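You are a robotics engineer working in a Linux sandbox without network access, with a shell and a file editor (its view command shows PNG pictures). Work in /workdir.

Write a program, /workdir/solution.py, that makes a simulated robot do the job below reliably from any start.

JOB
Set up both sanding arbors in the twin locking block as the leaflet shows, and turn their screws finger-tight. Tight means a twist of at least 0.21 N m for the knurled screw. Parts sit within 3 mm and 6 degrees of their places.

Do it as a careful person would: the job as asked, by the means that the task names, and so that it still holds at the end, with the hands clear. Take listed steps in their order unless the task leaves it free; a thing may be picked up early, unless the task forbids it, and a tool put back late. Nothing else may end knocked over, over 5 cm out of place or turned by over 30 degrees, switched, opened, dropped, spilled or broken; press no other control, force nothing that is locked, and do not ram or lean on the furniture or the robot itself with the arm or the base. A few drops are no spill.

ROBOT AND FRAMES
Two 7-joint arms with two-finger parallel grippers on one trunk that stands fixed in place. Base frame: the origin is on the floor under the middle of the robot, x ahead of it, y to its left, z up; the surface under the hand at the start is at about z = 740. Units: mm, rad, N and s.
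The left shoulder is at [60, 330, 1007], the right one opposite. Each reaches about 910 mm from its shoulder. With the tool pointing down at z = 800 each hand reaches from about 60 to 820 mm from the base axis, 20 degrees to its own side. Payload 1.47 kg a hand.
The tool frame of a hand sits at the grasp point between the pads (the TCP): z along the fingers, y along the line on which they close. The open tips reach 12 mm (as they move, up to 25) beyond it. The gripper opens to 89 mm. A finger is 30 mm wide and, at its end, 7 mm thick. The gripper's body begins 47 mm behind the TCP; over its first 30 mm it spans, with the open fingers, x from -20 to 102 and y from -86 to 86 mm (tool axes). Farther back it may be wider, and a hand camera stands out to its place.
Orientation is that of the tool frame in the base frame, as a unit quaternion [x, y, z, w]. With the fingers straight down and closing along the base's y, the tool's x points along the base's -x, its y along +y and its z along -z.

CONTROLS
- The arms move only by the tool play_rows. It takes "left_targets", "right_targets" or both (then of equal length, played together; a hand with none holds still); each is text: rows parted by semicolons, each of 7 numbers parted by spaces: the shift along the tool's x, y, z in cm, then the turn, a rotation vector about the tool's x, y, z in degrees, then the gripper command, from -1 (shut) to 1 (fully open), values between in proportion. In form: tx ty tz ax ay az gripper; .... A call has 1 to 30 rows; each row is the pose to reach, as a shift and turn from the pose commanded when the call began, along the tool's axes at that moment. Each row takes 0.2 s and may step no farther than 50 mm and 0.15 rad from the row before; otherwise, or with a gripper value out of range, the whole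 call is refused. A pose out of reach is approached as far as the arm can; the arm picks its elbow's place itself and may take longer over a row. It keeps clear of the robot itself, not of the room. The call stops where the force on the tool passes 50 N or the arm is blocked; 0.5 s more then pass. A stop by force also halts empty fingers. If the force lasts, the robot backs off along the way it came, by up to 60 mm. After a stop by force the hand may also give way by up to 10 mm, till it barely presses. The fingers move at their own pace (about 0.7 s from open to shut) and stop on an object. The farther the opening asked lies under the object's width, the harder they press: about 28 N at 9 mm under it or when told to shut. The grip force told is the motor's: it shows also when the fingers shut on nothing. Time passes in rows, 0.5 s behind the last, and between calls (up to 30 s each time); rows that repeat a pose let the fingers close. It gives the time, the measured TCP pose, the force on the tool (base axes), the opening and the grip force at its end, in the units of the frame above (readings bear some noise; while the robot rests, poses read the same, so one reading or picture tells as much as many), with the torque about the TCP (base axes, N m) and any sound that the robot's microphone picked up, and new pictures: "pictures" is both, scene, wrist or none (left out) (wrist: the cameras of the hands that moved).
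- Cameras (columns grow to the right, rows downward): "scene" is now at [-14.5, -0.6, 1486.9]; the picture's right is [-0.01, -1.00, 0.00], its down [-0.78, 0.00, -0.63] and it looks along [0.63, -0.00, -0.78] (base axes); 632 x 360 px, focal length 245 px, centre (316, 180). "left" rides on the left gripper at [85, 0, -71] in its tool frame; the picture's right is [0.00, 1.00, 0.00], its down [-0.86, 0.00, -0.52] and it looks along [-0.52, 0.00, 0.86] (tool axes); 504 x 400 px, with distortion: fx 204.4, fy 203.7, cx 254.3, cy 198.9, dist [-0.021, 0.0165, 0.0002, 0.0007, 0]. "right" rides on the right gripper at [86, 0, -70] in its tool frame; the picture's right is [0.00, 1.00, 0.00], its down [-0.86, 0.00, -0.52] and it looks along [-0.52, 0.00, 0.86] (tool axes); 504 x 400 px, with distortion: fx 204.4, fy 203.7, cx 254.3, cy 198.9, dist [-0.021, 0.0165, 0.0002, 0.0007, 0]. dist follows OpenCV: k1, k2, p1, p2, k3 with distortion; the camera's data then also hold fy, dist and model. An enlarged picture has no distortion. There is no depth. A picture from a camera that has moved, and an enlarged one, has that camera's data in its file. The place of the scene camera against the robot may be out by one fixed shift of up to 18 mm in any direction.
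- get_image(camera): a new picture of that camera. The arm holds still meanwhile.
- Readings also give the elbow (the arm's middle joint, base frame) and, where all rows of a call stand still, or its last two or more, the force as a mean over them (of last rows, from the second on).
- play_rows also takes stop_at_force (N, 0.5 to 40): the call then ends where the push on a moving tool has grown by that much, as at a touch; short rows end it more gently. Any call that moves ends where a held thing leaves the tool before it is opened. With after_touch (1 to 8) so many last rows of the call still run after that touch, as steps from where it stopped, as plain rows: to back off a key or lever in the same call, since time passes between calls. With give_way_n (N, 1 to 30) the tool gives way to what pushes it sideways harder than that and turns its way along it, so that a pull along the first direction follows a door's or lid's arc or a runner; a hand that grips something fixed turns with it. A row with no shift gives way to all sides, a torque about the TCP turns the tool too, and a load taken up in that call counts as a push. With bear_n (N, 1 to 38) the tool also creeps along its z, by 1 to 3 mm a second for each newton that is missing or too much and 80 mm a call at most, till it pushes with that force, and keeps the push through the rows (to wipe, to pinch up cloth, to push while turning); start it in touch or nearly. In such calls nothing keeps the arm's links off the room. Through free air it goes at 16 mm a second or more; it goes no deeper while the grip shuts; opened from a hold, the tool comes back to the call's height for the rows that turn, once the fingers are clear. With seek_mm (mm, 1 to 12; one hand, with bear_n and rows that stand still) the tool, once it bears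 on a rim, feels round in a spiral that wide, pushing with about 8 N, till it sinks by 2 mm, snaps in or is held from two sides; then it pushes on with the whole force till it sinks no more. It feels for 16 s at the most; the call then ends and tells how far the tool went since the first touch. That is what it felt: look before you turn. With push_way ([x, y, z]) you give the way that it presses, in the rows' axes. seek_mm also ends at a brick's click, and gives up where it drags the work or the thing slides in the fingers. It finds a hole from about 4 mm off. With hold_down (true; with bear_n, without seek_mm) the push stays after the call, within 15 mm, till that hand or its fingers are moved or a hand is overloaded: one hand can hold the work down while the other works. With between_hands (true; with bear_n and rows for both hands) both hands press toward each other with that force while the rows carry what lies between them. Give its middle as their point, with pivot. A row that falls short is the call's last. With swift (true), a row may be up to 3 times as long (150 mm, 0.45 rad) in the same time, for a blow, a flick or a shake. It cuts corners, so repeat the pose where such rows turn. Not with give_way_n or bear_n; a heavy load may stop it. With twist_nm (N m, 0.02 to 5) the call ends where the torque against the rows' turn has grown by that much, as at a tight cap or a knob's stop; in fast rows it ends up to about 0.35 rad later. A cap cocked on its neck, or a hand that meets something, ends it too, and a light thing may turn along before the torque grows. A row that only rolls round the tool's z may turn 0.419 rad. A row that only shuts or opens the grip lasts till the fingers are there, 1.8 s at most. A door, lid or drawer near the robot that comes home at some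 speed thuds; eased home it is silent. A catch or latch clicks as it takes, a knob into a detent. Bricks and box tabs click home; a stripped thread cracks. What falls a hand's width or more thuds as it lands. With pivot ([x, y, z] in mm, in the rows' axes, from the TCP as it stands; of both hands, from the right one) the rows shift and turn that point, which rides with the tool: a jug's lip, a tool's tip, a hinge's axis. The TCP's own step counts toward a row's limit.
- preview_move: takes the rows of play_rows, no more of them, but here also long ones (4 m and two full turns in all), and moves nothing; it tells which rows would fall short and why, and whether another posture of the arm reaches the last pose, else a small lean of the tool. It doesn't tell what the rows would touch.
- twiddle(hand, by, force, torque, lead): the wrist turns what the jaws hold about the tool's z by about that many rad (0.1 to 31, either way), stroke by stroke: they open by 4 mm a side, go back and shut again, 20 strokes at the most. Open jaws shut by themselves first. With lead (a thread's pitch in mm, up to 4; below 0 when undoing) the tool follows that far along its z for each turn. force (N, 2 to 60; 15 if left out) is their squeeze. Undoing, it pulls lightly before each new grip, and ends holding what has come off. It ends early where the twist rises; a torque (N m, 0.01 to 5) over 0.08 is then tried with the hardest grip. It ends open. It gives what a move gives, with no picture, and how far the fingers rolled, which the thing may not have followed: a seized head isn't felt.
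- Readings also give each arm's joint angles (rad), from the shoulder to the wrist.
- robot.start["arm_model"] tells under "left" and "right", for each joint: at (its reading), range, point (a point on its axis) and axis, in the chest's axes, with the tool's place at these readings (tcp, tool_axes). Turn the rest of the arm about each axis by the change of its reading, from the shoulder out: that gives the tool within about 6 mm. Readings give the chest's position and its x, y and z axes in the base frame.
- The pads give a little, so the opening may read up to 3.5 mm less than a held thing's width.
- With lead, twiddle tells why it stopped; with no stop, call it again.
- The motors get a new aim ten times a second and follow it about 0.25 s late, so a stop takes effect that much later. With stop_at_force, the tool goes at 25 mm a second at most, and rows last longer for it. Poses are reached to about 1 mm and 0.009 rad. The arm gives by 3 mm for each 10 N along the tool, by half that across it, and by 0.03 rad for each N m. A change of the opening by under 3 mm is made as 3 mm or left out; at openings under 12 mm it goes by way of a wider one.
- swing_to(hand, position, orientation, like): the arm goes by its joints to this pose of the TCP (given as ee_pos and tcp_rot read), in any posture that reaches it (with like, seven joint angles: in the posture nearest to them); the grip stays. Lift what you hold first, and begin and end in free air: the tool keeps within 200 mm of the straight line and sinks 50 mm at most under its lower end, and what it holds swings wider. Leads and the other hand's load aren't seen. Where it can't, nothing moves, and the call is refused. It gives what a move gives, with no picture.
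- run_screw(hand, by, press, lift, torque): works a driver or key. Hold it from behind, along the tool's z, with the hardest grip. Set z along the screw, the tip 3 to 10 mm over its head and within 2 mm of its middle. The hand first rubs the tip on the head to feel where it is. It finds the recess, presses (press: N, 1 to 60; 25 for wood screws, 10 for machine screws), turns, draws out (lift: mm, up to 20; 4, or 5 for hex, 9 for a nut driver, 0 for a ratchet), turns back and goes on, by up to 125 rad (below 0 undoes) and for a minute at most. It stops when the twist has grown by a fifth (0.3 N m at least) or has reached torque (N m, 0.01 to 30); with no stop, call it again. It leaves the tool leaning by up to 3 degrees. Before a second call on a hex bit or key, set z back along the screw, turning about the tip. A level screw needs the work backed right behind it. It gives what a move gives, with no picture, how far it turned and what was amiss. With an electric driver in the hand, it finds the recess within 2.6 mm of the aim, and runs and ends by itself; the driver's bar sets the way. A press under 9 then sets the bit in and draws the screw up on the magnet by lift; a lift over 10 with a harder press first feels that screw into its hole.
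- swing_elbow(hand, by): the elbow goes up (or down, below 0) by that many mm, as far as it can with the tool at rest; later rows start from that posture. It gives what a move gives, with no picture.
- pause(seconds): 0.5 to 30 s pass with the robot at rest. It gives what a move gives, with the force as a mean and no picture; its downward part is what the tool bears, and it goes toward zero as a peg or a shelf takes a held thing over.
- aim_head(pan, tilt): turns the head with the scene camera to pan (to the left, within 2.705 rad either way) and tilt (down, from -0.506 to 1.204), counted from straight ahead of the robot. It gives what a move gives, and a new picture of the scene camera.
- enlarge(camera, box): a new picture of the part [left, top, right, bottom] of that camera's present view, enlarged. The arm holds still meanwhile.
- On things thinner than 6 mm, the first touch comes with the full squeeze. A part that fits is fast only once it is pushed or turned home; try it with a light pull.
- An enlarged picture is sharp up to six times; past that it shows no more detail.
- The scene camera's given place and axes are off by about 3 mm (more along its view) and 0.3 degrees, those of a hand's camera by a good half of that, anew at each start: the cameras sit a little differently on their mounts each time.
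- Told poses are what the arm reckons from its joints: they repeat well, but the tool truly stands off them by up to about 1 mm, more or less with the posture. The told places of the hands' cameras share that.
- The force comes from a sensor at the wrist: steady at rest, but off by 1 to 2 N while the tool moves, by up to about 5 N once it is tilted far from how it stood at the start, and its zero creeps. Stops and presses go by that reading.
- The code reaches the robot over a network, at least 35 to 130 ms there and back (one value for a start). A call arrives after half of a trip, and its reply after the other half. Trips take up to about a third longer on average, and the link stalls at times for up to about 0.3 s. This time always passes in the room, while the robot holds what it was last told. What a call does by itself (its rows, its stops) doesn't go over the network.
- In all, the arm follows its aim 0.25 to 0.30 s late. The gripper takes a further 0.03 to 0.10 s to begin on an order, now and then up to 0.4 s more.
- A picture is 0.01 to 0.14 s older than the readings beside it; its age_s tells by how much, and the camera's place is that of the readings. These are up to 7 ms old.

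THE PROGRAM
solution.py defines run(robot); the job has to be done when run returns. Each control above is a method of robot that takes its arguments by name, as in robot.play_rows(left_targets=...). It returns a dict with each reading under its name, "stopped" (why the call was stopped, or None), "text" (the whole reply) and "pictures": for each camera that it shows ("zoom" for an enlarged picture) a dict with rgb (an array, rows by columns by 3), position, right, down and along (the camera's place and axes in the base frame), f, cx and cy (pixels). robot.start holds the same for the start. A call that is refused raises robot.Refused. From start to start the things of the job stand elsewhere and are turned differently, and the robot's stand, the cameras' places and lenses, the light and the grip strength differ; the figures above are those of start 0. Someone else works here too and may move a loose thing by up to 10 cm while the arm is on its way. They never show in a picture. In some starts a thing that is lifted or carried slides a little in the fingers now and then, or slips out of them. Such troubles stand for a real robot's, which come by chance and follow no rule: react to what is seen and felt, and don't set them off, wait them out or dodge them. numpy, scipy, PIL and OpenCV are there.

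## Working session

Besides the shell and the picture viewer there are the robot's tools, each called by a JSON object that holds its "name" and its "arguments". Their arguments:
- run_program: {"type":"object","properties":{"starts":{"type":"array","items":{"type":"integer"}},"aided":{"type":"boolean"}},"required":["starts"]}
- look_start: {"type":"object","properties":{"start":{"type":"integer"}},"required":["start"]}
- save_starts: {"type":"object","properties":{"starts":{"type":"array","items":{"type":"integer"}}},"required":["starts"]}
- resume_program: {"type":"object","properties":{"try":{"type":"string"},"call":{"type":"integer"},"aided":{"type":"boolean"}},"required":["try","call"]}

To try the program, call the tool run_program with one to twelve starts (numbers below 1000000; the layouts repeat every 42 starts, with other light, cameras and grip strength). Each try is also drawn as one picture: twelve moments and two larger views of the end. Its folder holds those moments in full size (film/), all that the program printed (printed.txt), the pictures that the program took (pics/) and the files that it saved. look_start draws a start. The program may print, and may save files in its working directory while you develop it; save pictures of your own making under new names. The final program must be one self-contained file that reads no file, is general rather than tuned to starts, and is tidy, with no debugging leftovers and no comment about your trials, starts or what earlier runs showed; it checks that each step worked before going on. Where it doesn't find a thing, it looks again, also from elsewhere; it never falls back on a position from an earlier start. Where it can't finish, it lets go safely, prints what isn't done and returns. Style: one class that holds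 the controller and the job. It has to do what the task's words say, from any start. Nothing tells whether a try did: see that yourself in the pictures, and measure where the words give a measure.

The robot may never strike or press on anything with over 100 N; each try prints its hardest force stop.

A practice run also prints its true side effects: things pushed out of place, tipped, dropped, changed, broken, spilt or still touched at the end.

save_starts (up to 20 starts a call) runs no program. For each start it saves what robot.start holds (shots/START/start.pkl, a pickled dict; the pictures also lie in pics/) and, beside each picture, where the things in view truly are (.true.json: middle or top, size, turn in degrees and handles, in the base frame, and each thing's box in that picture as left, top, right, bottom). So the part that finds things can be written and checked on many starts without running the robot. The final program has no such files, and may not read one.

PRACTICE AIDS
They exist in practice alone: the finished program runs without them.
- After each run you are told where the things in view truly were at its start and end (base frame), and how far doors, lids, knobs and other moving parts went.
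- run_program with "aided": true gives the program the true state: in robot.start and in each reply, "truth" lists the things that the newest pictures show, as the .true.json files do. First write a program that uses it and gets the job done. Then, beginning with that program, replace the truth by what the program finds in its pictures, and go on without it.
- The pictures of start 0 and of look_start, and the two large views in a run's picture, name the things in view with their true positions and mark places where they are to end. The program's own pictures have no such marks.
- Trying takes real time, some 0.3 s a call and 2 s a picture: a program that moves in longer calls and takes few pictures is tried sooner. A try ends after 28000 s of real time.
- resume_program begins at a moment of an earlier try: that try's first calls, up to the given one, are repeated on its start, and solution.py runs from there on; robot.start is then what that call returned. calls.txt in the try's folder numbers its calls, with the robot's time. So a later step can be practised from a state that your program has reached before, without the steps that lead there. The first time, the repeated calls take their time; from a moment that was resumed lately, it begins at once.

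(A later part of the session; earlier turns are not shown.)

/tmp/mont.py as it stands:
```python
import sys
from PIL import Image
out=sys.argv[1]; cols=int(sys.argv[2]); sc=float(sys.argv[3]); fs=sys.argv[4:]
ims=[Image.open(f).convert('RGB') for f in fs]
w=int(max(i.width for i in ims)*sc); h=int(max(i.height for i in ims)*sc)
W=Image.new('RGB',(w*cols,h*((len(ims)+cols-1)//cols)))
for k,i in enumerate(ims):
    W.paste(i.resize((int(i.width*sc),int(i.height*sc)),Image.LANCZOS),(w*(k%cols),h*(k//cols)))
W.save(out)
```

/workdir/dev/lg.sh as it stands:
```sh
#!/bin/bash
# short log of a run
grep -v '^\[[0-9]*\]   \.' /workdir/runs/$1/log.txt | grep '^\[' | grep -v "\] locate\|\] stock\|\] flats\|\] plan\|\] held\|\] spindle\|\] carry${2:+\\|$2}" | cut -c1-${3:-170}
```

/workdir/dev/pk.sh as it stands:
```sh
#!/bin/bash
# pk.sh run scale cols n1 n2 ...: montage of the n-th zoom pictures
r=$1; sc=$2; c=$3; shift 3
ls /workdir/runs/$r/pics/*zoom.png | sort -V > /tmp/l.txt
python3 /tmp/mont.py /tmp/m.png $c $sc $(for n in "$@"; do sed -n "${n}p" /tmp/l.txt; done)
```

```bash
cd /workdir && ls runs; for r in runs/01[3-9]*; do echo "== $r"; ls $r; cut -c1-260 $r/log.txt | head -70; done; cat /tmp/p.py
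```

```text
002_start4
003_start4
004_start0
004_start1
004_start2
004_start3
004_start5
004_start6
004_start7
004_start8
005_start4
006_start4
007_start10
007_start7
007_start9
008_start4
009_start4
009_start9
010_start18
010_start4
011_start18
011_start4
012_start18
012_start4
012_start9
013_start4
014_start9
015_start9
016_start9
== runs/013_start4
calls.txt
film
film.png
log.txt
printed.txt
solution.py
[246]   . l [598.1, 48.6, 937.9] yaw -7 F [0.3, -0.2, -1.8] Tz 0.0 w 48.9 27.6 j [0.0, 0.6, 0.6, 1.4, -0.3, 1.2, -2.6] {'stop_at_force': 7}  
[246]   . newkey stopped None
[246]   . newkey text clock: 246.9 left_ee_pos: [598.1, 48.6, 937.9] left_tcp_rot: [0.064, 0.998, 0.00
[246]   . newkey clock 246.9
[246]   . newkey left_ee_pos [598.1, 48.6, 937.9]
[246]   . newkey left_tcp_rot [0.064, 0.998, 0.001, 0.0]
[246]   . newkey left_ft_force [0.3, -0.2, -1.8]
[246]   . newkey left_torque [0.01, 0.06, 0.0]
[246]   . newkey left_grip_width 48.9
[246]   . newkey left_gripper_force 27.6
[246]   . newkey left_joint angles [0.04, 0.565, 0.597, 1.45, -0.326, 1.229, -2.595]
[246]   . newkey left_elbow [251.9, 293.0, 1231.0]
[246]   . newkey right_ee_pos [359.5, -400.3, 1080.2]
[246]   . newkey right_tcp_rot [0.283, 0.959, 0.0, -0.001]
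[246]   . newkey right_ft_force [0.2, 0.8, -0.2]
[246]   . newkey right_torque [-0.12, 0.01, 0.0]
[246]   . newkey right_grip_width 65.5
[246]   . newkey right_gripper_force 0.0
[246]   . newkey right_joint angles [0.225, -0.62, -0.321, 2.236, -0.183, 1.504, -2.594]
[246]   . newkey right_elbow [-62.9, -375.1, 1274.9]
[246]   . newkey left joints allow a turn about the tool's z of [0.524, -5.934]
[246]   . newkey chest position [-0.1, 0.0, 1007.0]
[246]   . newkey chest axes [[1.0, 0.0, 0.0], [0.0, 1.0, 0.0], [0.0, 0.0, 1.0]]
[246]   . newkey head pan, tilt [0.049, 0.918]
[246]   . newkey pictures {}
[247]   . l [598.1, 48.6, 938.2] yaw -7 F [0.4, -0.1, -1.8] Tz -0.01 w 48.9 27.5 j [0.0, 0.6, 0.6, 1.4, -0.3, 1.2, -2.6]   
[250]   . l [598.6, 48.6, 931.1] yaw -7 F [0.5, -0.4, -0.2] Tz -0.03 w 48.9 28.2 j [0.0, 0.6, 0.6, 1.5, -0.3, 1.2, -2.6] {'stop_at_force': 9} stopped in row 10 (left hand): the force on the tool changed by as much as was asked; the commanded pose now lies on t
[250]   . newkey stopped in row 10 (left hand) the force on the tool changed by as much as was asked; the commanded pose now li
[251]   . l [598.6, 48.6, 931.1] yaw -7 F [0.1, -0.2, -0.3] Tz -0.02 w 48.9 27.7 j [0.0, 0.6, 0.6, 1.5, -0.3, 1.2, -2.6]   
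[251]   . newkey left_mean force [0.34, -0.37, -0.28]
[251]   . newkey right_mean force [0.09, 0.8, -0.23]
[253]   . l [598.0, 48.5, 935.8] yaw -7 F [0.3, -0.9, -8.2] Tz -0.01 w 48.9 27.6 j [0.0, 0.6, 0.6, 1.5, -0.3, 1.2, -2.6] {'stop_at_force': 25}  
[254]   . l [598.4, 49.2, 937.2] yaw -3 F [0.4, -0.4, -8.6] Tz 0.0 w 48.9 27.0 j [0.0, 0.6, 0.6, 1.5, -0.3, 1.2, -2.5]   
[257]   . l [598.7, 48.5, 931.4] yaw -4 F [-0.8, 0.2, -1.6] Tz -0.03 w 48.9 27.9 j [0.0, 0.6, 0.6, 1.5, -0.3, 1.2, -2.5] {'stop_at_force': 9} stopped in row 10 (left hand): the force on the tool changed by as much as was asked; the commanded pose now lies on t
[258]   . l [598.6, 48.5, 931.3] yaw -4 F [-0.5, 0.2, -1.1] Tz -0.03 w 48.9 27.0 j [0.0, 0.6, 0.6, 1.5, -0.3, 1.2, -2.5]   
[260]   . l [598.5, 48.9, 939.0] yaw -4 F [0.1, -0.1, -1.6] Tz 0.0 w 48.4 27.1 j [0.0, 0.6, 0.6, 1.5, -0.3, 1.2, -2.5] {'stop_at_force': 25}  
[261]   . l [598.8, 48.8, 937.4] yaw 1 F [0.3, -0.4, -1.6] Tz 0.0 w 48.4 27.4 j [0.1, 0.6, 0.6, 1.4, -0.3, 1.2, -2.5]   
[264]   . l [598.5, 48.9, 921.5] yaw 1 F [0.1, -0.5, -1.5] Tz -0.01 w 48.4 27.7 j [0.1, 0.6, 0.6, 1.5, -0.3, 1.2, -2.5] {'stop_at_force': 9}  
[265]   . l [598.5, 48.9, 921.6] yaw 1 F [0.2, -0.4, -1.4] Tz -0.01 w 48.4 27.0 j [0.1, 0.6, 0.6, 1.5, -0.3, 1.2, -2.5]   
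[268]   . l [598.5, 48.8, 938.3] yaw 1 F [0.0, -0.3, -1.9] Tz -0.01 w 48.4 27.9 j [0.1, 0.6, 0.6, 1.4, -0.3, 1.2, -2.5] {'stop_at_force': 25}  
[268]   . l [598.5, 48.9, 938.1] yaw 5 F [0.0, -0.2, -1.3] Tz -0.01 w 48.4 26.9 j [0.1, 0.6, 0.6, 1.5, -0.3, 1.2, -2.4]   
[272]   . l [598.6, 49.4, 921.8] yaw 5 F [0.5, -0.5, -1.8] Tz -0.01 w 48.4 27.1 j [0.1, 0.6, 0.6, 1.5, -0.3, 1.2, -2.4] {'stop_at_force': 9}  
[273]   . l [598.6, 49.3, 922.0] yaw 5 F [0.6, -0.4, -1.8] Tz -0.01 w 48.4 26.8 j [0.1, 0.6, 0.6, 1.5, -0.3, 1.2, -2.4]   
[276]   . l [598.4, 49.0, 938.0] yaw 5 F [0.3, -0.3, -1.5] Tz -0.02 w 48.4 27.3 j [0.1, 0.6, 0.6, 1.5, -0.3, 1.2, -2.4] {'stop_at_force': 25}  
[277]   . l [598.6, 48.9, 938.2] yaw 9 F [0.4, -0.4, -1.4] Tz -0.01 w 48.4 27.2 j [0.1, 0.6, 0.5, 1.4, -0.3, 1.2, -2.3]   
[280]   . l [598.7, 49.0, 921.7] yaw 9 F [0.1, -0.6, -1.7] Tz 0.0 w 48.4 27.3 j [0.1, 0.6, 0.5, 1.5, -0.3, 1.2, -2.3] {'stop_at_force': 9}  
[281]   . l [598.7, 48.9, 922.1] yaw 9 F [0.1, -0.5, -1.7] Tz 0.0 w 48.4 26.9 j [0.1, 0.6, 0.5, 1.5, -0.3, 1.2, -2.3]   
[284]   . l [598.6, 48.8, 937.8] yaw 9 F [0.5, -0.7, -1.9] Tz -0.02 w 48.4 26.9 j [0.1, 0.6, 0.6, 1.4, -0.3, 1.2, -2.3] {'stop_at_force': 25}  
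[285]   . l [598.7, 48.9, 938.0] yaw 13 F [0.4, -0.4, -1.8] Tz 0.0 w 48.4 27.2 j [0.1, 0.6, 0.5, 1.4, -0.3, 1.2, -2.3]   
[287]   . l [598.8, 48.9, 922.0] yaw 13 F [0.2, -0.5, -1.5] Tz -0.01 w 48.4 27.6 j [0.1, 0.6, 0.5, 1.5, -0.3, 1.2, -2.3] {'stop_at_force': 9}  
[289]   . l [598.8, 48.9, 921.8] yaw 13 F [0.3, -0.5, -1.6] Tz -0.01 w 48.4 27.0 j [0.1, 0.6, 0.5, 1.5, -0.3, 1.2, -2.3]   
[292]   . l [598.6, 49.1, 938.3] yaw 13 F [0.5, -1.0, -1.2] Tz -0.01 w 48.4 27.1 j [0.1, 0.6, 0.5, 1.4, -0.3, 1.2, -2.3] {'stop_at_force': 25}  
[293]   . l [598.4, 49.3, 937.9] yaw 18 F [0.3, -0.4, -1.6] Tz -0.01 w 48.4 27.2 j [0.1, 0.5, 0.5, 1.5, -0.3, 1.2, -2.2]   
[295]   . l [598.5, 49.4, 931.4] yaw 18 F [0.4, -0.5, -0.4] Tz 0.01 w 48.4 27.3 j [0.1, 0.5, 0.5, 1.5, -0.3, 1.2, -2.2] {'stop_at_force': 9} stopped in row 10 (left hand): the force on the tool changed by as much as was asked; the commanded pose now lies on th
[296]   . l [598.5, 49.4, 931.4] yaw 18 F [-0.2, -0.2, -0.1] Tz -0.02 w 48.4 27.3 j [0.1, 0.5, 0.5, 1.5, -0.3, 1.2, -2.2]   
[298]   . l [598.7, 48.9, 935.8] yaw 18 F [0.1, -0.8, -8.5] Tz -0.01 w 48.4 27.3 j [0.1, 0.5, 0.5, 1.5, -0.3, 1.2, -2.2] {'stop_at_force': 25}  
[299]   . l [599.0, 48.0, 937.5] yaw 23 F [0.0, 0.3, -7.2] Tz -0.24 w 48.4 27.1 j [0.1, 0.6, 0.5, 1.4, -0.3, 1.2, -2.1]   
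[302]   . l [598.8, 49.1, 931.8] yaw 23 F [0.1, -0.5, -3.1] Tz 0.0 w 48.4 27.3 j [0.1, 0.6, 0.5, 1.5, -0.3, 1.2, -2.1] {'stop_at_force': 9} stopped in row 9 (left hand): the force on the tool changed by as much as was asked; the commanded pose now lies on the 
[302]   . newkey stopped in row 9 (left hand) the force on the tool changed by as much as was asked; the commanded pose now li
[303]   . l [598.9, 49.0, 931.8] yaw 23 F [-0.1, -0.2, -3.8] Tz 0.0 w 48.4 26.8 j [0.1, 0.6, 0.5, 1.5, -0.3, 1.2, -2.1]   
[305]   . l [598.5, 48.8, 936.7] yaw 23 F [0.3, -0.8, -8.6] Tz 0.0 w 48.4 26.8 j [0.1, 0.6, 0.5, 1.4, -0.3, 1.2, -2.1] {'stop_at_force': 25}  
== runs/014_start9
calls.txt
film
film.png
log.txt
printed.txt
solution.py
[1040]   . r [598.0, -82.3, 963.9] yaw -201 F [-0.5, -1.1, 0.9] Tz 0.01 w 26.9 28.0 j [0.4, 0.4, 0.0, 1.5, -0.0, 1.2, 0.8]   
[1040]   . newkey stopped None
[1040]   . newkey text clock: 1040.9 left_ee_pos: [359.3, 398.9, 1080.0] left_tcp_rot: [-0.287, 0.958, 
[1040]   . newkey clock 1040.9
[1040]   . newkey left_ee_pos [359.3, 398.9, 1080.0]
[1040]   . newkey left_tcp_rot [-0.287, 0.958, 0.0, 0.0]
[1040]   . newkey left_ft_force [-0.4, 0.4, -0.5]
[1040]   . newkey left_mean force [-0.3, 0.47, -0.59]
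[1040]   . newkey left_torque [-0.06, -0.05, 0.0]
[1040]   . newkey left_grip_width 44.3
[1040]   . newkey left_gripper_force 0.2
[1040]   . newkey left_joint angles [-0.152, -0.581, -0.054, 2.243, -0.03, 1.48, -2.754]
[1040]   . newkey left_elbow [-56.0, 314.9, 1281.0]
[1040]   . newkey right_ee_pos [598.0, -82.3, 963.9]
[1040]   . newkey right_tcp_rot [0.983, -0.185, 0.006, -0.004]
[1040]   . newkey right_ft_force [-0.5, -1.1, 0.9]
[1040]   . newkey right_mean force [-0.2, -0.57, 0.84]
[1040]   . newkey right_torque [0.02, 0.03, 0.01]
[1040]   . newkey right_grip_width 26.9
[1040]   . newkey right_gripper_force 28.0
[1040]   . newkey right_joint angles [0.394, 0.41, 0.047, 1.513, -0.021, 1.204, 0.815]
[1040]   . newkey right_elbow [211.0, -264.0, 1255.1]
[1040]   . newkey right joints allow a turn about the tool's z of [2.443, -4.363]
[1040]   . newkey chest position [0.2, 0.0, 1007.0]
[1040]   . newkey chest axes [[1.0, 0.0, 0.0], [0.0, 1.0, 0.0], [0.0, 0.0, 1.0]]
[1040]   . newkey head pan, tilt [0.068, 0.911]
[1040]   . newkey pictures {}
[1041]   . r [598.0, -82.2, 963.9] yaw -201 F [-0.4, -1.1, 0.8] Tz 0.0 w 26.9 28.2 j [0.4, 0.4, 0.0, 1.5, -0.0, 1.2, 0.8]   
[1042]   . r [598.4, -81.8, 964.0] yaw -203 F [0.2, -0.2, 0.6] Tz 0.06 w 26.9 28.0 j [0.4, 0.4, 0.0, 1.5, -0.0, 1.2, 0.8]   
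[1043]   . r [598.4, -81.7, 964.0] yaw -203 F [0.1, -0.3, 0.7] Tz 0.07 w 26.9 27.9 j [0.4, 0.4, 0.0, 1.5, -0.0, 1.2, 0.8]   
[1044]   . r [598.0, -81.4, 964.0] yaw -204 F [0.0, 0.9, 0.6] Tz 0.1 w 26.9 27.4 j [0.4, 0.4, 0.0, 1.5, -0.0, 1.2, 0.9]   
[1045]   . r [598.1, -81.7, 964.0] yaw -204 F [-0.1, 1.2, 0.7] Tz 0.09 w 26.9 28.1 j [0.4, 0.4, 0.0, 1.5, -0.0, 1.2, 0.9]   
[1046]   . r [598.2, -81.8, 964.0] yaw -206 F [-0.2, 0.1, 1.0] Tz 0.22 w 27.3 28.1 j [0.4, 0.4, 0.0, 1.5, -0.0, 1.2, 0.9]   
[1047]   . r [598.1, -81.8, 964.0] yaw -206 F [-0.6, -0.4, 0.8] Tz 0.11 w 27.3 28.0 j [0.4, 0.4, 0.0, 1.5, -0.0, 1.2, 0.9]   
[1048]   . r [598.0, -81.9, 963.9] yaw -207 F [-0.2, -0.2, 0.7] Tz 0.21 w 27.3 28.1 j [0.4, 0.4, 0.0, 1.5, -0.0, 1.2, 0.9]   
[1049]   . r [598.0, -81.9, 963.9] yaw -207 F [-0.2, -0.3, 0.7] Tz 0.12 w 27.3 27.9 j [0.4, 0.4, 0.0, 1.5, -0.0, 1.2, 0.9]   
[1049]   . r [597.9, -82.0, 963.9] yaw -209 F [0.0, -0.3, 0.7] Tz 0.24 w 27.3 27.2 j [0.4, 0.4, 0.0, 1.5, -0.0, 1.2, 0.9]   
[1050]   . r [597.9, -82.0, 963.9] yaw -209 F [-0.3, -0.3, 0.7] Tz 0.12 w 27.3 27.9 j [0.4, 0.4, 0.0, 1.5, -0.0, 1.2, 0.9]   
[1051]   . r [597.8, -82.1, 963.9] yaw -210 F [0.0, -0.4, 0.5] Tz 0.26 w 27.3 27.8 j [0.4, 0.4, 0.0, 1.5, -0.0, 1.2, 1.0]   
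[1052]   . r [597.8, -82.1, 963.9] yaw -210 F [-0.4, -0.5, 0.7] Tz 0.12 w 27.3 27.7 j [0.4, 0.4, 0.0, 1.5, -0.0, 1.2, 1.0]   
[1053]   . r [597.7, -82.2, 963.9] yaw -212 F [-0.1, -0.4, 0.9] Tz 0.23 w 27.3 28.0 j [0.4, 0.4, 0.0, 1.5, -0.0, 1.2, 1.0]   
[1054]   . r [597.7, -82.2, 963.9] yaw -212 F [-0.1, -0.1, 0.9] Tz 0.11 w 27.3 28.3 j [0.4, 0.4, 0.0, 1.5, -0.0, 1.2, 1.0]   
[1054]   . r [597.7, -82.2, 963.8] yaw -213 F [0.4, 0.2, 0.7] Tz 0.19 w 27.3 28.2 j [0.4, 0.4, 0.0, 1.5, -0.0, 1.2, 1.0]   
[1055]   . r [597.7, -82.2, 963.8] yaw -213 F [0.1, 0.3, 0.8] Tz 0.11 w 27.3 27.9 j [0.4, 0.4, 0.0, 1.5, -0.0, 1.2, 1.0]   
[1056]   . r [597.7, -82.2, 963.8] yaw -215 F [0.2, 0.2, 0.9] Tz 0.25 w 27.3 28.1 j [0.4, 0.4, 0.0, 1.5, -0.0, 1.2, 1.0]   
[1057]   . r [597.7, -82.2, 963.8] yaw -215 F [0.2, 0.3, 0.7] Tz 0.11 w 27.3 28.0 j [0.4, 0.4, 0.0, 1.5, -0.0, 1.2, 1.0]   
[1058]   . r [597.7, -82.2, 963.8] yaw -216 F [0.2, 0.1, 1.0] Tz 0.24 w 27.3 27.6 j [0.4, 0.4, 0.0, 1.5, -0.0, 1.2, 1.1]   
[1059]   . r [597.7, -82.2, 963.8] yaw -216 F [0.1, 0.2, 1.0] Tz 0.12 w 27.3 28.2 j [0.4, 0.4, 0.0, 1.5, -0.0, 1.2, 1.1]   
[1060]   . r [597.7, -82.2, 963.8] yaw -218 F [0.3, 0.2, 1.0] Tz 0.28 w 27.3 27.4 j [0.4, 0.4, 0.0, 1.5, -0.0, 1.2, 1.1]   
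[1061]   . r [597.7, -82.2, 963.8] yaw -218 F [0.2, 0.3, 1.0] Tz 0.12 w 27.3 27.9 j [0.4, 0.4, 0.0, 1.5, -0.0, 1.2, 1.1]   
[1061]   . r [597.7, -82.2, 963.8] yaw -219 F [0.2, 0.1, 0.9] Tz 0.3 w 27.3 27.9 j [0.4, 0.4, 0.0, 1.5, -0.0, 1.2, 1.1]   
[1062]   . r [597.7, -82.2, 963.8] yaw -219 F [0.4, 0.3, 0.9] Tz 0.13 w 27.3 28.0 j [0.4, 0.4, 0.0, 1.5, -0.0, 1.2, 1.1]   
[1063]   . r [597.7, -82.2, 963.8] yaw -221 F [0.6, 0.3, 0.9] Tz 0.2 w 27.3 28.3 j [0.4, 0.4, 0.0, 1.5, 0.0, 1.2, 1.1]   
[1064]   . r [597.7, -82.2, 963.8] yaw -221 F [0.2, 0.3, 1.1] Tz 0.11 w 27.3 28.0 j [0.4, 0.4, -0.0, 1.5, 0.0, 1.2, 1.1]   
[1065]   . r [597.7, -82.2, 963.8] yaw -222 F [0.3, -0.1, 0.9] Tz 0.29 w 27.3 28.1 j [0.4, 0.4, -0.0, 1.5, 0.0, 1.2, 1.2]   
[1066]   . r [597.7, -82.2, 963.8] yaw -222 F [0.2, 0.3, 1.0] Tz 0.12 w 27.3 27.4 j [0.4, 0.4, -0.0, 1.5, 0.0, 1.2, 1.2]   
[1067]   . r [597.7, -82.2, 963.8] yaw -224 F [0.7, 0.1, 0.9] Tz 0.25 w 27.3 27.9 j [0.4, 0.4, -0.0, 1.5, 0.0, 1.2, 1.2]   
[1068]   . r [597.7, -82.2, 963.8] yaw -224 F [0.2, 0.3, 0.7] Tz 0.12 w 27.3 27.7 j [0.4, 0.4, -0.0, 1.5, 0.0, 1.2, 1.2]   
[1068]   . r [597.8, -82.2, 963.8] yaw -225 F [0.1, -0.4, 1.1] Tz 0.26 w 27.3 28.0 j [0.4, 0.4, -0.0, 1.5, 0.0, 1.2, 1.2]   
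[1069]   . r [597.8, -82.2, 963.8] yaw -225 F [0.8, 0.4, 0.8] Tz 0.12 w 27.3 27.8 j [0.4, 0.4, -0.0, 1.5, 0.0, 1.2, 1.2]   
[1070]   . r [597.8, -82.2, 963.8] yaw -227 F [0.5, 0.1, 0.9] Tz 0.24 w 27.3 28.1 j [0.4, 0.4, -0.0, 1.5, 0.0, 1.2, 1.2]   
[1071]   . r [597.8, -82.2, 963.8] yaw -227 F [0.5, 0.2, 1.0] Tz 0.12 w 27.3 27.8 j [0.4, 0.4, -0.0, 1.5, 0.0, 1.2, 1.2]   
[1072]   . r [597.7, -82.2, 963.8] yaw -228 F [-0.2, 0.1, 1.3] Tz 0.26 w 27.3 28.4 j [0.4, 0.4, -0.0, 1.5, 0.0, 1.2, 1.3]   
[1073]   . r [597.6, -82.2, 963.8] yaw -228 F [0.6, 0.4, 1.0] Tz 0.11 w 27.3 28.4 j [0.4, 0.4, -0.0, 1.5, 0.0, 1.2, 1.3]   
[1074]   . r [597.7, -82.1, 963.8] yaw -230 F [0.6, 0.3, 0.8] Tz 0.24 w 27.3 28.1 j [0.4, 0.4, -0.0, 1.5, 0.0, 1.2, 1.3]   
[1074]   . r [597.7, -82.1, 963.8] yaw -230 F [0.7, 0.5, 0.7] Tz 0.12 w 27.3 28.1 j [0.5, 0.4, -0.0, 1.5, 0.0, 1.2, 1.3]   
[1075]   . r [597.7, -82.1, 963.8] yaw -231 F [0.7, 0.2, 0.7] Tz 0.25 w 27.3 27.3 j [0.5, 0.4, -0.0, 1.5, 0.0, 1.2, 1.3]   
[1076]   . r [597.7, -82.1, 963.8] yaw -231 F [0.4, 0.2, 0.9] Tz 0.13 w 27.3 27.7 j [0.5, 0.4, -0.0, 1.5, 0.0, 1.2, 1.3]   
[1077]   . r [597.7, -82.1, 963.8] yaw -233 F [0.3, -0.2, 0.7] Tz 0.31 w 27.3 28.2 j [0.5, 0.4, -0.0, 1.5, 0.0, 1.2, 1.3]   
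[1078]   . r [597.7, -82.1, 963.8] yaw -233 F [0.4, 0.1, 1.0] Tz 0.13 w 27.3 27.7 j [0.5, 0.4, -0.0, 1.5, 0.0, 1.2, 1.4]   
== runs/015_start9
calls.txt
film
film.png
log.txt
pics
printed.txt
solution.py
[1040]   . r [598.0, -82.3, 963.9] yaw -201 F [-0.5, -1.1, 0.9] Tz 0.01 w 26.9 27.7 j [0.4, 0.4, 0.0, 1.5, -0.0, 1.2, 0.8]   
[1040]   . newkey stopped None
[1040]   . newkey text clock: 1040.9 left_ee_pos: [359.3, 398.9, 1080.0] left_tcp_rot: [-0.287, 0.958, 
[1040]   . newkey clock 1040.9
[1040]   . newkey left_ee_pos [359.3, 398.9, 1080.0]
[1040]   . newkey left_tcp_rot [-0.287, 0.958, 0.0, 0.0]
[1040]   . newkey left_ft_force [-0.4, 0.4, -0.5]
[1040]   . newkey left_mean force [-0.3, 0.47, -0.6]
[1040]   . newkey left_torque [-0.06, -0.05, 0.0]
[1040]   . newkey left_grip_width 44.3
[1040]   . newkey left_gripper_force 0.1
[1040]   . newkey left_joint angles [-0.152, -0.581, -0.054, 2.243, -0.03, 1.48, -2.754]
[1040]   . newkey left_elbow [-56.0, 314.9, 1281.0]
[1040]   . newkey right_ee_pos [598.0, -82.3, 963.9]
[1040]   . newkey right_tcp_rot [0.983, -0.185, 0.006, -0.004]
[1040]   . newkey right_ft_force [-0.5, -1.1, 0.9]
[1040]   . newkey right_mean force [-0.22, -0.6, 0.85]
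[1040]   . newkey right_torque [0.02, 0.03, 0.01]
[1040]   . newkey right_grip_width 26.9
[1040]   . newkey right_gripper_force 27.7
[1040]   . newkey right_joint angles [0.394, 0.41, 0.047, 1.513, -0.021, 1.204, 0.815]
[1040]   . newkey right_elbow [211.0, -264.0, 1255.1]
[1040]   . newkey right joints allow a turn about the tool's z of [2.443, -4.363]
[1040]   . newkey chest position [0.2, 0.0, 1007.0]
[1040]   . newkey chest axes [[1.0, 0.0, 0.0], [0.0, 1.0, 0.0], [0.0, 0.0, 1.0]]
[1040]   . newkey head pan, tilt [0.068, 0.911]
[1040]   . newkey truth [{'name': 'long arbor', 'centre': [598.0, 49.0, 843.0], 'size': [47.0, 42.0, 171
[1040]   . newkey pictures {}
[1041]   . r [598.0, -82.2, 963.9] yaw -201 F [-0.4, -1.3, 0.9] Tz 0.0 w 26.9 27.9 j [0.4, 0.4, 0.0, 1.5, -0.0, 1.2, 0.8]   
[1042]   . r [598.2, -81.8, 964.0] yaw -203 F [-0.8, -0.1, 0.6] Tz 0.09 w 26.9 27.7 j [0.4, 0.4, 0.0, 1.5, -0.0, 1.2, 0.8]   
[1043]   . r [598.0, -81.8, 964.0] yaw -203 F [-0.4, 0.2, 0.5] Tz 0.06 w 26.9 27.8 j [0.4, 0.4, 0.0, 1.5, -0.0, 1.2, 0.8]   
[1044]   . r [598.1, -81.7, 964.0] yaw -206 F [0.0, 0.4, 1.0] Tz 0.33 w 27.3 27.7 j [0.4, 0.4, 0.0, 1.5, -0.0, 1.2, 0.9]   
[1045]   . r [598.0, -81.8, 964.0] yaw -206 F [-0.2, -0.4, 0.9] Tz 0.12 w 27.3 28.0 j [0.4, 0.4, 0.0, 1.5, -0.0, 1.2, 0.9]   
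[1046]   . r [597.9, -81.8, 963.9] yaw -211 F [0.1, -0.4, 0.5] Tz 0.22 w 27.3 27.9 j [0.4, 0.4, 0.0, 1.5, -0.0, 1.2, 1.0]   
[1047]   . r [597.9, -81.9, 963.9] yaw -211 F [-0.1, -0.6, 0.6] Tz 0.11 w 27.3 27.5 j [0.4, 0.4, 0.0, 1.5, -0.0, 1.2, 1.0]   
[1048]   . r [597.8, -82.0, 963.8] yaw -221 F [0.0, -0.3, 0.8] Tz 0.25 w 27.3 27.3 j [0.4, 0.4, -0.0, 1.5, 0.0, 1.2, 1.2]   
[1049]   . r [597.8, -82.1, 963.8] yaw -221 F [-0.3, -0.2, 0.7] Tz 0.12 w 27.3 27.6 j [0.4, 0.4, -0.0, 1.5, 0.0, 1.2, 1.2]   
[1050]   . r [597.8, -82.1, 963.8] yaw -231 F [0.3, 0.2, 0.8] Tz 0.3 w 27.3 27.4 j [0.5, 0.4, -0.0, 1.5, 0.0, 1.2, 1.3]   
[1051]   . r [597.7, -82.1, 963.8] yaw -231 F [-0.2, -0.1, 0.8] Tz 0.13 w 27.3 27.1 j [0.5, 0.4, -0.0, 1.5, 0.0, 1.2, 1.3]   
[1052]   . r [597.7, -82.1, 963.7] yaw -246 F [0.3, -0.4, 0.7] Tz 0.32 w 27.3 28.1 j [0.5, 0.4, -0.1, 1.5, 0.0, 1.2, 1.6]   
[1053]   . r [597.7, -82.1, 963.7] yaw -246 F [0.4, 0.1, 0.8] Tz 0.14 w 27.3 28.0 j [0.5, 0.4, -0.1, 1.5, 0.0, 1.2, 1.6]   
[1054]   . r [597.7, -81.9, 963.7] yaw -261 F [0.3, 0.1, 0.8] Tz 0.36 w 27.3 27.6 j [0.5, 0.4, -0.1, 1.5, 0.0, 1.2, 1.8]   
[1055]   . r [597.7, -81.9, 963.7] yaw -261 F [0.4, 0.7, 0.8] Tz 0.16 w 27.3 28.0 j [0.5, 0.4, -0.1, 1.5, 0.0, 1.2, 1.8]   
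[1056]   . r [597.7, -81.9, 963.7] yaw -261 F [0.0, 0.1, 0.8] Tz 0.02 w 40.3 0.1 j [0.5, 0.4, -0.1, 1.5, 0.0, 1.2, 1.8]   
== runs/016_start9
calls.txt
film
film.png
log.txt
pics
printed.txt
solution.py
[1040]   . r [598.0, -82.3, 963.9] yaw -201 F [-0.4, -1.0, 0.9] Tz 0.0 w 26.9 28.0 j [0.4, 0.4, 0.0, 1.5, -0.0, 1.2, 0.8]   
[1040]   . newkey stopped None
[1040]   . newkey text clock: 1040.9 left_ee_pos: [359.3, 398.9, 1080.0] left_tcp_rot: [-0.287, 0.958, 
[1040]   . newkey clock 1040.9
[1040]   . newkey left_ee_pos [359.3, 398.9, 1080.0]
[1040]   . newkey left_tcp_rot [-0.287, 0.958, 0.0, 0.0]
[1040]   . newkey left_ft_force [-0.5, 0.5, -0.5]
[1040]   . newkey left_mean force [-0.3, 0.47, -0.59]
[1040]   . newkey left_torque [-0.08, -0.06, 0.0]
[1040]   . newkey left_grip_width 44.3
[1040]   . newkey left_gripper_force 0.2
[1040]   . newkey left_joint angles [-0.152, -0.581, -0.054, 2.243, -0.03, 1.48, -2.754]
[1040]   . newkey left_elbow [-56.0, 314.9, 1281.0]
[1040]   . newkey right_ee_pos [598.0, -82.3, 963.9]
[1040]   . newkey right_tcp_rot [0.983, -0.185, 0.006, -0.004]
[1040]   . newkey right_ft_force [-0.4, -1.0, 0.9]
[1040]   . newkey right_mean force [-0.19, -0.56, 0.83]
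[1040]   . newkey right_torque [0.0, 0.05, 0.0]
[1040]   . newkey right_grip_width 26.9
[1040]   . newkey right_gripper_force 28.0
[1040]   . newkey right_joint angles [0.394, 0.41, 0.047, 1.513, -0.021, 1.204, 0.815]
[1040]   . newkey right_elbow [211.0, -264.0, 1255.1]
[1040]   . newkey right joints allow a turn about the tool's z of [2.443, -4.363]
[1040]   . newkey chest position [0.2, 0.0, 1007.0]
[1040]   . newkey chest axes [[1.0, 0.0, 0.0], [0.0, 1.0, 0.0], [0.0, 0.0, 1.0]]
[1040]   . newkey head pan, tilt [0.068, 0.911]
[1040]   . newkey truth [{'name': 'long arbor', 'centre': [598.0, 49.0, 843.0], 'size': [47.0, 42.0, 171
[1040]   . newkey pictures {}
[1041]   . r [598.0, -82.2, 963.9] yaw -201 F [-0.4, -1.1, 0.8] Tz 0.0 w 26.9 28.2 j [0.4, 0.4, 0.0, 1.5, -0.0, 1.2, 0.8]   
[1044]   . r [597.7, -81.9, 963.8] yaw -251 F [0.3, -0.1, 0.5] Tz 0.3 w 27.3 28.0 j [0.5, 0.4, -0.1, 1.5, 0.0, 1.2, 1.6]   
[1045]   . r [597.7, -82.0, 963.8] yaw -251 F [0.0, -0.4, 0.6] Tz 0.13 w 27.3 28.0 j [0.5, 0.4, -0.1, 1.5, 0.0, 1.2, 1.6]   
[1046]   . r [597.7, -81.9, 963.7] yaw -261 F [0.5, -0.3, 0.7] Tz 0.36 w 27.3 28.1 j [0.5, 0.4, -0.1, 1.5, 0.0, 1.2, 1.8]   
[1047]   . r [597.7, -81.9, 963.7] yaw -261 F [0.5, 0.1, 0.6] Tz 0.14 w 27.3 28.0 j [0.5, 0.4, -0.1, 1.5, 0.0, 1.2, 1.8]   
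[1048]   . r [597.7, -81.8, 963.7] yaw -266 F [0.5, 0.5, 0.7] Tz 0.34 w 27.3 27.8 j [0.5, 0.4, -0.1, 1.5, 0.0, 1.2, 1.9]   
[1049]   . r [597.7, -81.8, 963.7] yaw -266 F [0.4, 0.6, 0.7] Tz 0.16 w 27.3 27.8 j [0.5, 0.4, -0.1, 1.5, 0.0, 1.2, 1.9]   
[1050]   . r [597.7, -81.9, 963.7] yaw -271 F [0.4, 0.3, 0.7] Tz 0.37 w 27.3 27.9 j [0.5, 0.4, -0.1, 1.5, 0.1, 1.2, 2.0]   
[1051]   . r [597.7, -81.9, 963.7] yaw -271 F [0.3, 0.3, 0.8] Tz 0.16 w 27.3 27.4 j [0.5, 0.4, -0.1, 1.5, 0.1, 1.2, 2.0]   
[1052]   . r [597.8, -81.6, 963.7] yaw -276 F [0.6, -0.5, 0.7] Tz 0.45 w 27.5 27.6 j [0.5, 0.4, -0.1, 1.5, 0.1, 1.2, 2.1]   
[1053]   . r [597.8, -81.7, 963.7] yaw -276 F [1.2, 0.8, 0.6] Tz 0.17 w 27.5 27.1 j [0.5, 0.4, -0.1, 1.5, 0.1, 1.2, 2.1]   
[1054]   . r [597.9, -81.9, 963.6] yaw -281 F [0.0, -0.7, 1.2] Tz 0.33 w 27.5 28.5 j [0.5, 0.4, -0.1, 1.5, 0.1, 1.2, 2.2]   
[1055]   . r [597.9, -81.9, 963.6] yaw -281 F [0.5, -0.6, 0.9] Tz 0.18 w 27.5 28.0 j [0.5, 0.4, -0.1, 1.5, 0.1, 1.2, 2.2]   
[1056]   . r [598.3, -81.2, 963.5] yaw -286 F [1.9, 0.7, 0.7] Tz 0.33 w 27.9 27.8 j [0.6, 0.4, -0.2, 1.5, 0.1, 1.2, 2.2]   
[1057]   . r [598.3, -81.2, 963.5] yaw -286 F [1.3, 1.4, 0.8] Tz 0.17 w 27.9 28.4 j [0.6, 0.4, -0.2, 1.5, 0.1, 1.2, 2.2]   
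[1058]   . r [598.1, -82.0, 963.4] yaw -291 F [-0.4, 0.2, 0.9] Tz 0.26 w 27.9 28.4 j [0.6, 0.4, -0.2, 1.5, 0.1, 1.2, 2.3]   
[1059]   . r [598.1, -82.0, 963.4] yaw -291 F [-1.0, -0.8, 1.0] Tz 0.15 w 27.9 27.8 j [0.6, 0.4, -0.2, 1.5, 0.1, 1.2, 2.3]   
[1060]   . r [598.3, -81.7, 963.4] yaw -301 F [0.3, 0.3, 0.7] Tz 0.16 w 27.5 28.2 j [0.6, 0.4, -0.2, 1.5, 0.1, 1.2, 2.5]   
[1061]   . r [598.3, -81.7, 963.4] yaw -302 F [1.0, 0.8, 0.8] Tz 0.11 w 27.5 27.8 j [0.6, 0.4, -0.2, 1.5, 0.1, 1.2, 2.5]   
[1062]   . r [598.4, -81.7, 963.4] yaw -311 F [1.3, 0.2, 0.9] Tz 0.37 w 27.3 27.8 j [0.6, 0.4, -0.2, 1.5, 0.1, 1.2, 2.7]   
[1064]   . r [598.4, -81.7, 963.4] yaw -311 F [1.3, 0.6, 0.9] Tz 0.18 w 27.3 28.2 j [0.6, 0.4, -0.2, 1.5, 0.1, 1.2, 2.7]   
[1065]   . r [598.5, -81.6, 963.3] yaw -321 F [2.1, 0.7, 0.8] Tz 0.3 w 27.9 27.8 j [0.6, 0.4, -0.3, 1.5, 0.1, 1.2, 2.8]   
[1066]   . r [598.5, -81.6, 963.3] yaw -321 F [1.7, 1.0, 0.7] Tz 0.16 w 27.9 27.7 j [0.6, 0.4, -0.3, 1.5, 0.1, 1.2, 2.8]   
[1070]   . r [598.5, -81.6, 963.3] yaw -321 F [1.6, 1.0, 0.7] Tz 0.16 w 27.9 27.9 j [0.6, 0.4, -0.3, 1.5, 0.1, 1.2, 2.8]   
[1072]   . r [598.5, -81.6, 963.3] yaw -321 F [0.4, 0.4, 0.9] Tz 0.01 w 39.7 0.1 j [0.6, 0.4, -0.3, 1.5, 0.1, 1.2, 2.8]   
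def run(robot):
    j = Probe(robot, dict(left=60, right=robot.start['right_grip_width'])); h = 'right'
    def tr():
        s = robot.get_image(camera='right'); o = []
        for t in s['truth']:
            c = t.get('centre')
            if c and abs(c[1] + 83) < 4 and abs(c[0] - 598) < 4 and t['name'].split()[-1] in ('screw', 'arbor'):
                o.append('%.0f' % (t['yaw']))
        return ' '.join(o)
    j.set_fingers(h, 0); j.stay(h, 2); y0 = -201.0; y0 = j.yaw_of(h)
    def ang():
        r = j.pose(h)[1][:, 1]
        return round((y0 - np.degrees(np.arctan2(-r[0], r[1]))) % 360, 1)
    for k in (50, 60, 65, 70, 75, 80, 85, 90, 100, 110, 120):
        j.glide(h, j.aim[h][0], y0 - k); a = j.state['right_torque'][2]; j.stay(h, 3)
        print(ang(), a, j.state['right_torque'][2], j.state['right_grip_width'], j.state.get('heard', ''), tr())
    j.stay(h, 20); print(j.state['right_torque'][2])
    j.set_fingers(h, 40); print(j.state['right_torque'][2], tr())
```

```bash
cd /workdir && cat dev/off.py; dev/lg.sh 012_start9 | head -120; grep -n "placed" -B2 runs/012_start9/log.txt | grep "pic\|placed"
```

```text
import sys,pickle,json,glob,os,time
sys.path.insert(0,'/workdir/dev')
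from vis import load,save
from main import *
np.set_printoptions(precision=2,suppress=True,linewidth=220,legacy='1.25')
class R:
    Refused=Exception
def job(start,quiet=False):
    r=R(); r.start=pickle.load(open(f'/workdir/shots/{start%42}/start.pkl','rb'))
    ArborJob.log=(lambda s,*a:None) if quiet else (lambda s,*a:print(*a))
    j=ArborJob(r); j.to_do=[("B","arbor"),("A","arbor")]; return j
def table(j,v):
    c=v['rgb'].reshape(-1,3)[::7]; l=np.log(c+5)
    m=(abs(l[:,0]-l[:,1]-.26)<.1)&(abs(l[:,2]-l[:,1]+.24)<.1); j.table_colour[v['hand']]=np.median(c[m],0)
[3] UNTANGLE left [0.368, -0.654, -0.414, 2.236, -0.248, 1.518, -2.52] [-0.063, -0.585, -0.119, 2.243, -0.066, 1.48, -2.723]
[7] UNTANGLE right [0.937, -0.899, -0.707, 2.197, -0.534, 1.689, -2.182] [0.171, -0.607, -0.283, 2.234, -0.162, 1.499, -2.615]
[23] === STEP B arbor
[44] calib left [ 1.45 -0.74  0.58] [-0.04 -0.23  0.02] [587.63 252.07 921.04] [-0.2 -0.1  0.6 -0.3  0.   0.1  0.1  0.1  0.1  0.6 -0.5 -0.7 -0.6  0.3  0.7  0.7 -0.4  0.3 
[67] grasp 22 21.6 28.4
[74] arbor in hand [ 0.18 -0.87 27.02] [-0. -0.  1.]
[81] arbor left 1.02
[87] arbor seated [0.04 0.1  0.05]
[87] === STEP A arbor
[105] grasp 22 22.1 27.8
[114] arbor in hand [-1.7  -0.97 26.85] [-0.01 -0.01  1.  ]
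[120] arbor left 0.35
[124] arbor seated [0.01 0.09 0.16]
[124] === STEP A black ring
[144] calib right [ 1.39  0.19 -1.44] [-0.14 -0.09 -0.  ] [597.51 -82.6  928.93] [-0.1 -0.2  0.5 -0.2  0.3 -0.2  0.  -0.2  0.3 -0.5  0.5 -0.3  0.7 -0.2  0.5  0.7  0.1 -0.
[165] grasp 36 35.9 27.8
[173] moved in hand [-0.02  0.06  0.05] -0.17
[174] landed off [ 0.09 -0.46  0.  ]
[178] left 0.1
[187] touch black ring 0.09 [0.1, -0.1, 1.1]
[190] placed black ring 0.83
[190] === STEP A bearing
[210] SETBACK Missing('the bearing is no longer there')
[217] === STEP A bearing
[238] grasp 50 50.0 27.3
[247] moved in hand [ 0.03 -0.    0.  ] -0.24
[249] landed off [ 0.4  -0.33  0.3 ]
[251] left 22.9
[253] left after push 21.0
[261] touch bearing 21.29 [0.4, 0.2, 0.8]
[262] pressed 12 21.19
[264] pressed 24 17.39
[265] pressed 38 4.09
[268] placed bearing 0.75
[268] === STEP B silver ring
[293] grasp 36 34.9 28.4
[301] moved in hand [ 0.07  0.03 -0.1 ] -0.03
[302] landed off [-0.34 -0.11 -0.  ]
[306] left 0.7
[315] touch silver ring -0.01 [0.2, 0.2, 1.1]
[318] placed silver ring 0.67
[318] === STEP B blue drum
[333] grasp 56 53.1 8.7
[341] moved in hand [ 0.06  0.01 -0.06] 0.3
[342] landed off [-0.11  0.55 -0.5 ]
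[346] left 0.2
[354] touch blue drum -0.01 [0.2, 0.4, 0.9]
[357] placed blue drum 0.79
[357] === STEP A silver ring
[376] grasp 36 35.3 28.0
[384] moved in hand [-0.01 -0.04  0.05] -0.03
[385] landed off [-0.2  -0.58 -0.4 ]
[388] left 3.3
[389] left after push 3.2
[398] touch silver ring 3.59 [-0.2, 0.4, 0.5]
[399] pressed 12 3.49
[401] pressed 24 0.39
[404] placed silver ring 0.83
[404] === STEP A red drum
[423] grasp 56 53.1 9.9
[432] moved in hand [-0.04 -0.    0.06] -0.07
[433] landed off [-0.16  0.29 -0.  ]
[436] left -0.4
[443] touch red drum -0.01 [-0.5, 0.0, 4.1]
[446] placed red drum 1.0
[446] === STEP B silver ring
[462] grasp 36 34.9 27.8
[470] moved in hand [ 0.02 -0.   -0.05] 0.09
[471] landed off [0.97 0.01 1.  ]
[474] left 0.4
[482] touch silver ring 0.09 [0.2, 0.3, 1.6]
[486] placed silver ring 0.83
[486] === STEP B green drum
[502] grasp 56 53.5 9.5
[510] moved in hand [-0.07  0.01  0.07] 0.13
[511] landed off [-0.35 -0.24 -0.3 ]
[513] left 15.0
[531] left after seek -0.4
[539] touch green drum 0.29 [0.7, 0.8, 1.1]
[542] placed green drum 1.0
[542] === STEP A washer
[557] grasp 34 34.0 28.0
[564] moved in hand [ 0.01 -0.01  0.01] 0.53
[565] landed off [-0.58  0.09 -0.5 ]
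[567] left 0.4
[573] touch washer -0.21 [-0.5, -0.4, 4.5]
[576] placed washer 1.0
[576] === STEP B washer
[592] grasp 34 34.0 28.2
[600] moved in hand [-0.01  0.    0.03] -0.15
[601] landed off [-0.31 -0.03 -0.6 ]
[603] left 0.6
[608] touch washer 0.19 [0.3, 0.2, 1.4]
[611] placed washer 1.0
[611] === STEP A screw
[634] grasp 28 27.9 27.8
[642] moved in hand [ 0.04 -0.08 -0.06] 1.03
[643] landed off [ 0.19 -0.72 -0.2 ]
[646] screw depth 12.3
[649] === STEP A tightening
[658] screw top [-0.82 -0.78 25.87]
[723] TWIDDLE 17.28 7 None
[729] screw top [-0.44 -1.01 22.17]
[794] TWIDDLE 17.28 7 None
[800] screw top [-0.42 -0.52 17.86]
[829] TWIDDLE 3.09 4 the twist at the wrist rose to the torque asked for
[833] screw top [-0.76 -1.15 18.35]
[833] === STEP B screw
[861] grasp 28 27.3 27.9
[870] moved in hand [ 3.84 -0.48  0.22] 1.84
[871] landed off [ 0.01 -0.26 -0.14]
[873] screw depth -0.16
[881] screw depth after seek 12.64
[884] === STEP B tightening
[888] screw top [-0.6   0.43 25.13]
[954] TWIDDLE 20.07 7 None
[966] screw top [ 0.31  0.31 20.52]
[1039] TWIDDLE 17.82 8 the twist at the wrist rose to the torque asked for
[1046] screw top [ 0.1   0.67 16.7 ]
205-[190]   . pic 30 right
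206:[190] placed black ring 0.83
285-[268]   . pic 41 left
286:[268] placed bearing 0.75
335-[318]   . pic 47 right
336:[318] placed silver ring 0.67
377-[357]   . pic 52 right
378:[357] placed blue drum 0.79
428-[404]   . pic 57 left
429:[404] placed silver ring 0.83
471-[446]   . pic 62 right
472:[446] placed red drum 1.0
513-[486]   . pic 67 right
514:[486] placed silver ring 0.83
560-[542]   . pic 72 right
561:[542] placed green drum 1.0
602-[576]   . pic 77 right
603:[576] placed washer 1.0
643-[611]   . pic 82 right
644:[611] placed washer 1.0
```

```bash
cd /workdir && cat dev/vis.py | head -40; grep "spindle" runs/012_start9/log.txt; grep "calib" runs/012_start9/log.txt | cut -c1-80;  dev/pk.sh 012_start9 0.5 5 30 41 47 52 57 62 67 72 77 82
```

```text
import numpy as np, cv2, json
from PIL import Image
np.set_printoptions(precision=2,suppress=True,linewidth=200)
def load(path):
    c=json.load(open(path.replace('.png','.json')))
    c={k:(np.array(v,float) if isinstance(v,list) else v) for k,v in c.items()}
    c['rgb']=np.array(Image.open(path).convert('RGB'))
    return c
def project(c,P):
    v=np.asarray(P,float)-c['position']
    z=v@c['along']; x=v@c['right']/z; y=v@c['down']/z
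    if 'dist' in c:
        k1,k2,p1,p2,k3=c['dist']; r2=x*x+y*y; k=1+r2*(k1+r2*(k2+r2*k3))
        x,y=x*k+2*p1*x*y+p2*(r2+2*x*x), y*k+p1*(r2+2*y*y)+2*p2*x*y
    return np.stack([c['cx']+c['f']*x,c['cy']+c.get('fy',c['f'])*y],-1)
def back(c,u,v,z):
    d=c['along']+c['right']*(u-c['cx'])/c['f']+c['down']*(v-c['cy'])/c.get('fy',c['f'])
    return c['position']+d*(z-c['position'][2])/d[2]
def plane(c,o,ex,ey,w,h,res):
    """image with columns along ex, rows along ey, centred on o"""
    a=(np.arange(int(w/res))-w/res/2)*res; b=(np.arange(int(h/res))-h/res/2)*res
    P=np.array(o,float)+a[None,:,None]*np.array(ex,float)+b[:,None,None]*np.array(ey,float)
    uv=project(c,P).astype(np.float32)
    return cv2.remap(c['rgb'],uv[...,0],uv[...,1],cv2.INTER_CUBIC)
def circ(cen,r,n=100):
    t=np.linspace(0,2*np.pi,n); return np.array(cen,float)+np.stack([r*np.cos(t),r*np.sin(t),0*t],1)
def draw(c,curves,sc=2,col=(0,255,0),img=None):
    im=cv2.resize(c['rgb'],None,fx=sc,fy=sc,interpolation=cv2.INTER_CUBIC) if img is None else img
    for P in curves:
        for u,v in (project(c,P)+.5)*sc-.5: cv2.circle(im,(int(round(u)),int(round(v))),1,col,-1)
    return im
def save(p,im): Image.fromarray(im).save(p)
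[150] spindle right A [597.87  49.27 929.  ]
[201] spindle left A [598.18  48.96 929.  ]
[278] spindle right B [597.61 -82.88 929.  ]
[617] spindle right A [597.71  50.05 935.5 ]
[843] spindle right B [597.62 -83.08 935.5 ]
[44] calib left [ 1.45 -0.74  0.58] [-0.04 -0.23  0.02] [587.63 252.07 921.04] [
[144] calib right [ 1.39  0.19 -1.44] [-0.14 -0.09 -0.  ] [597.51 -82.6  928.93]
```

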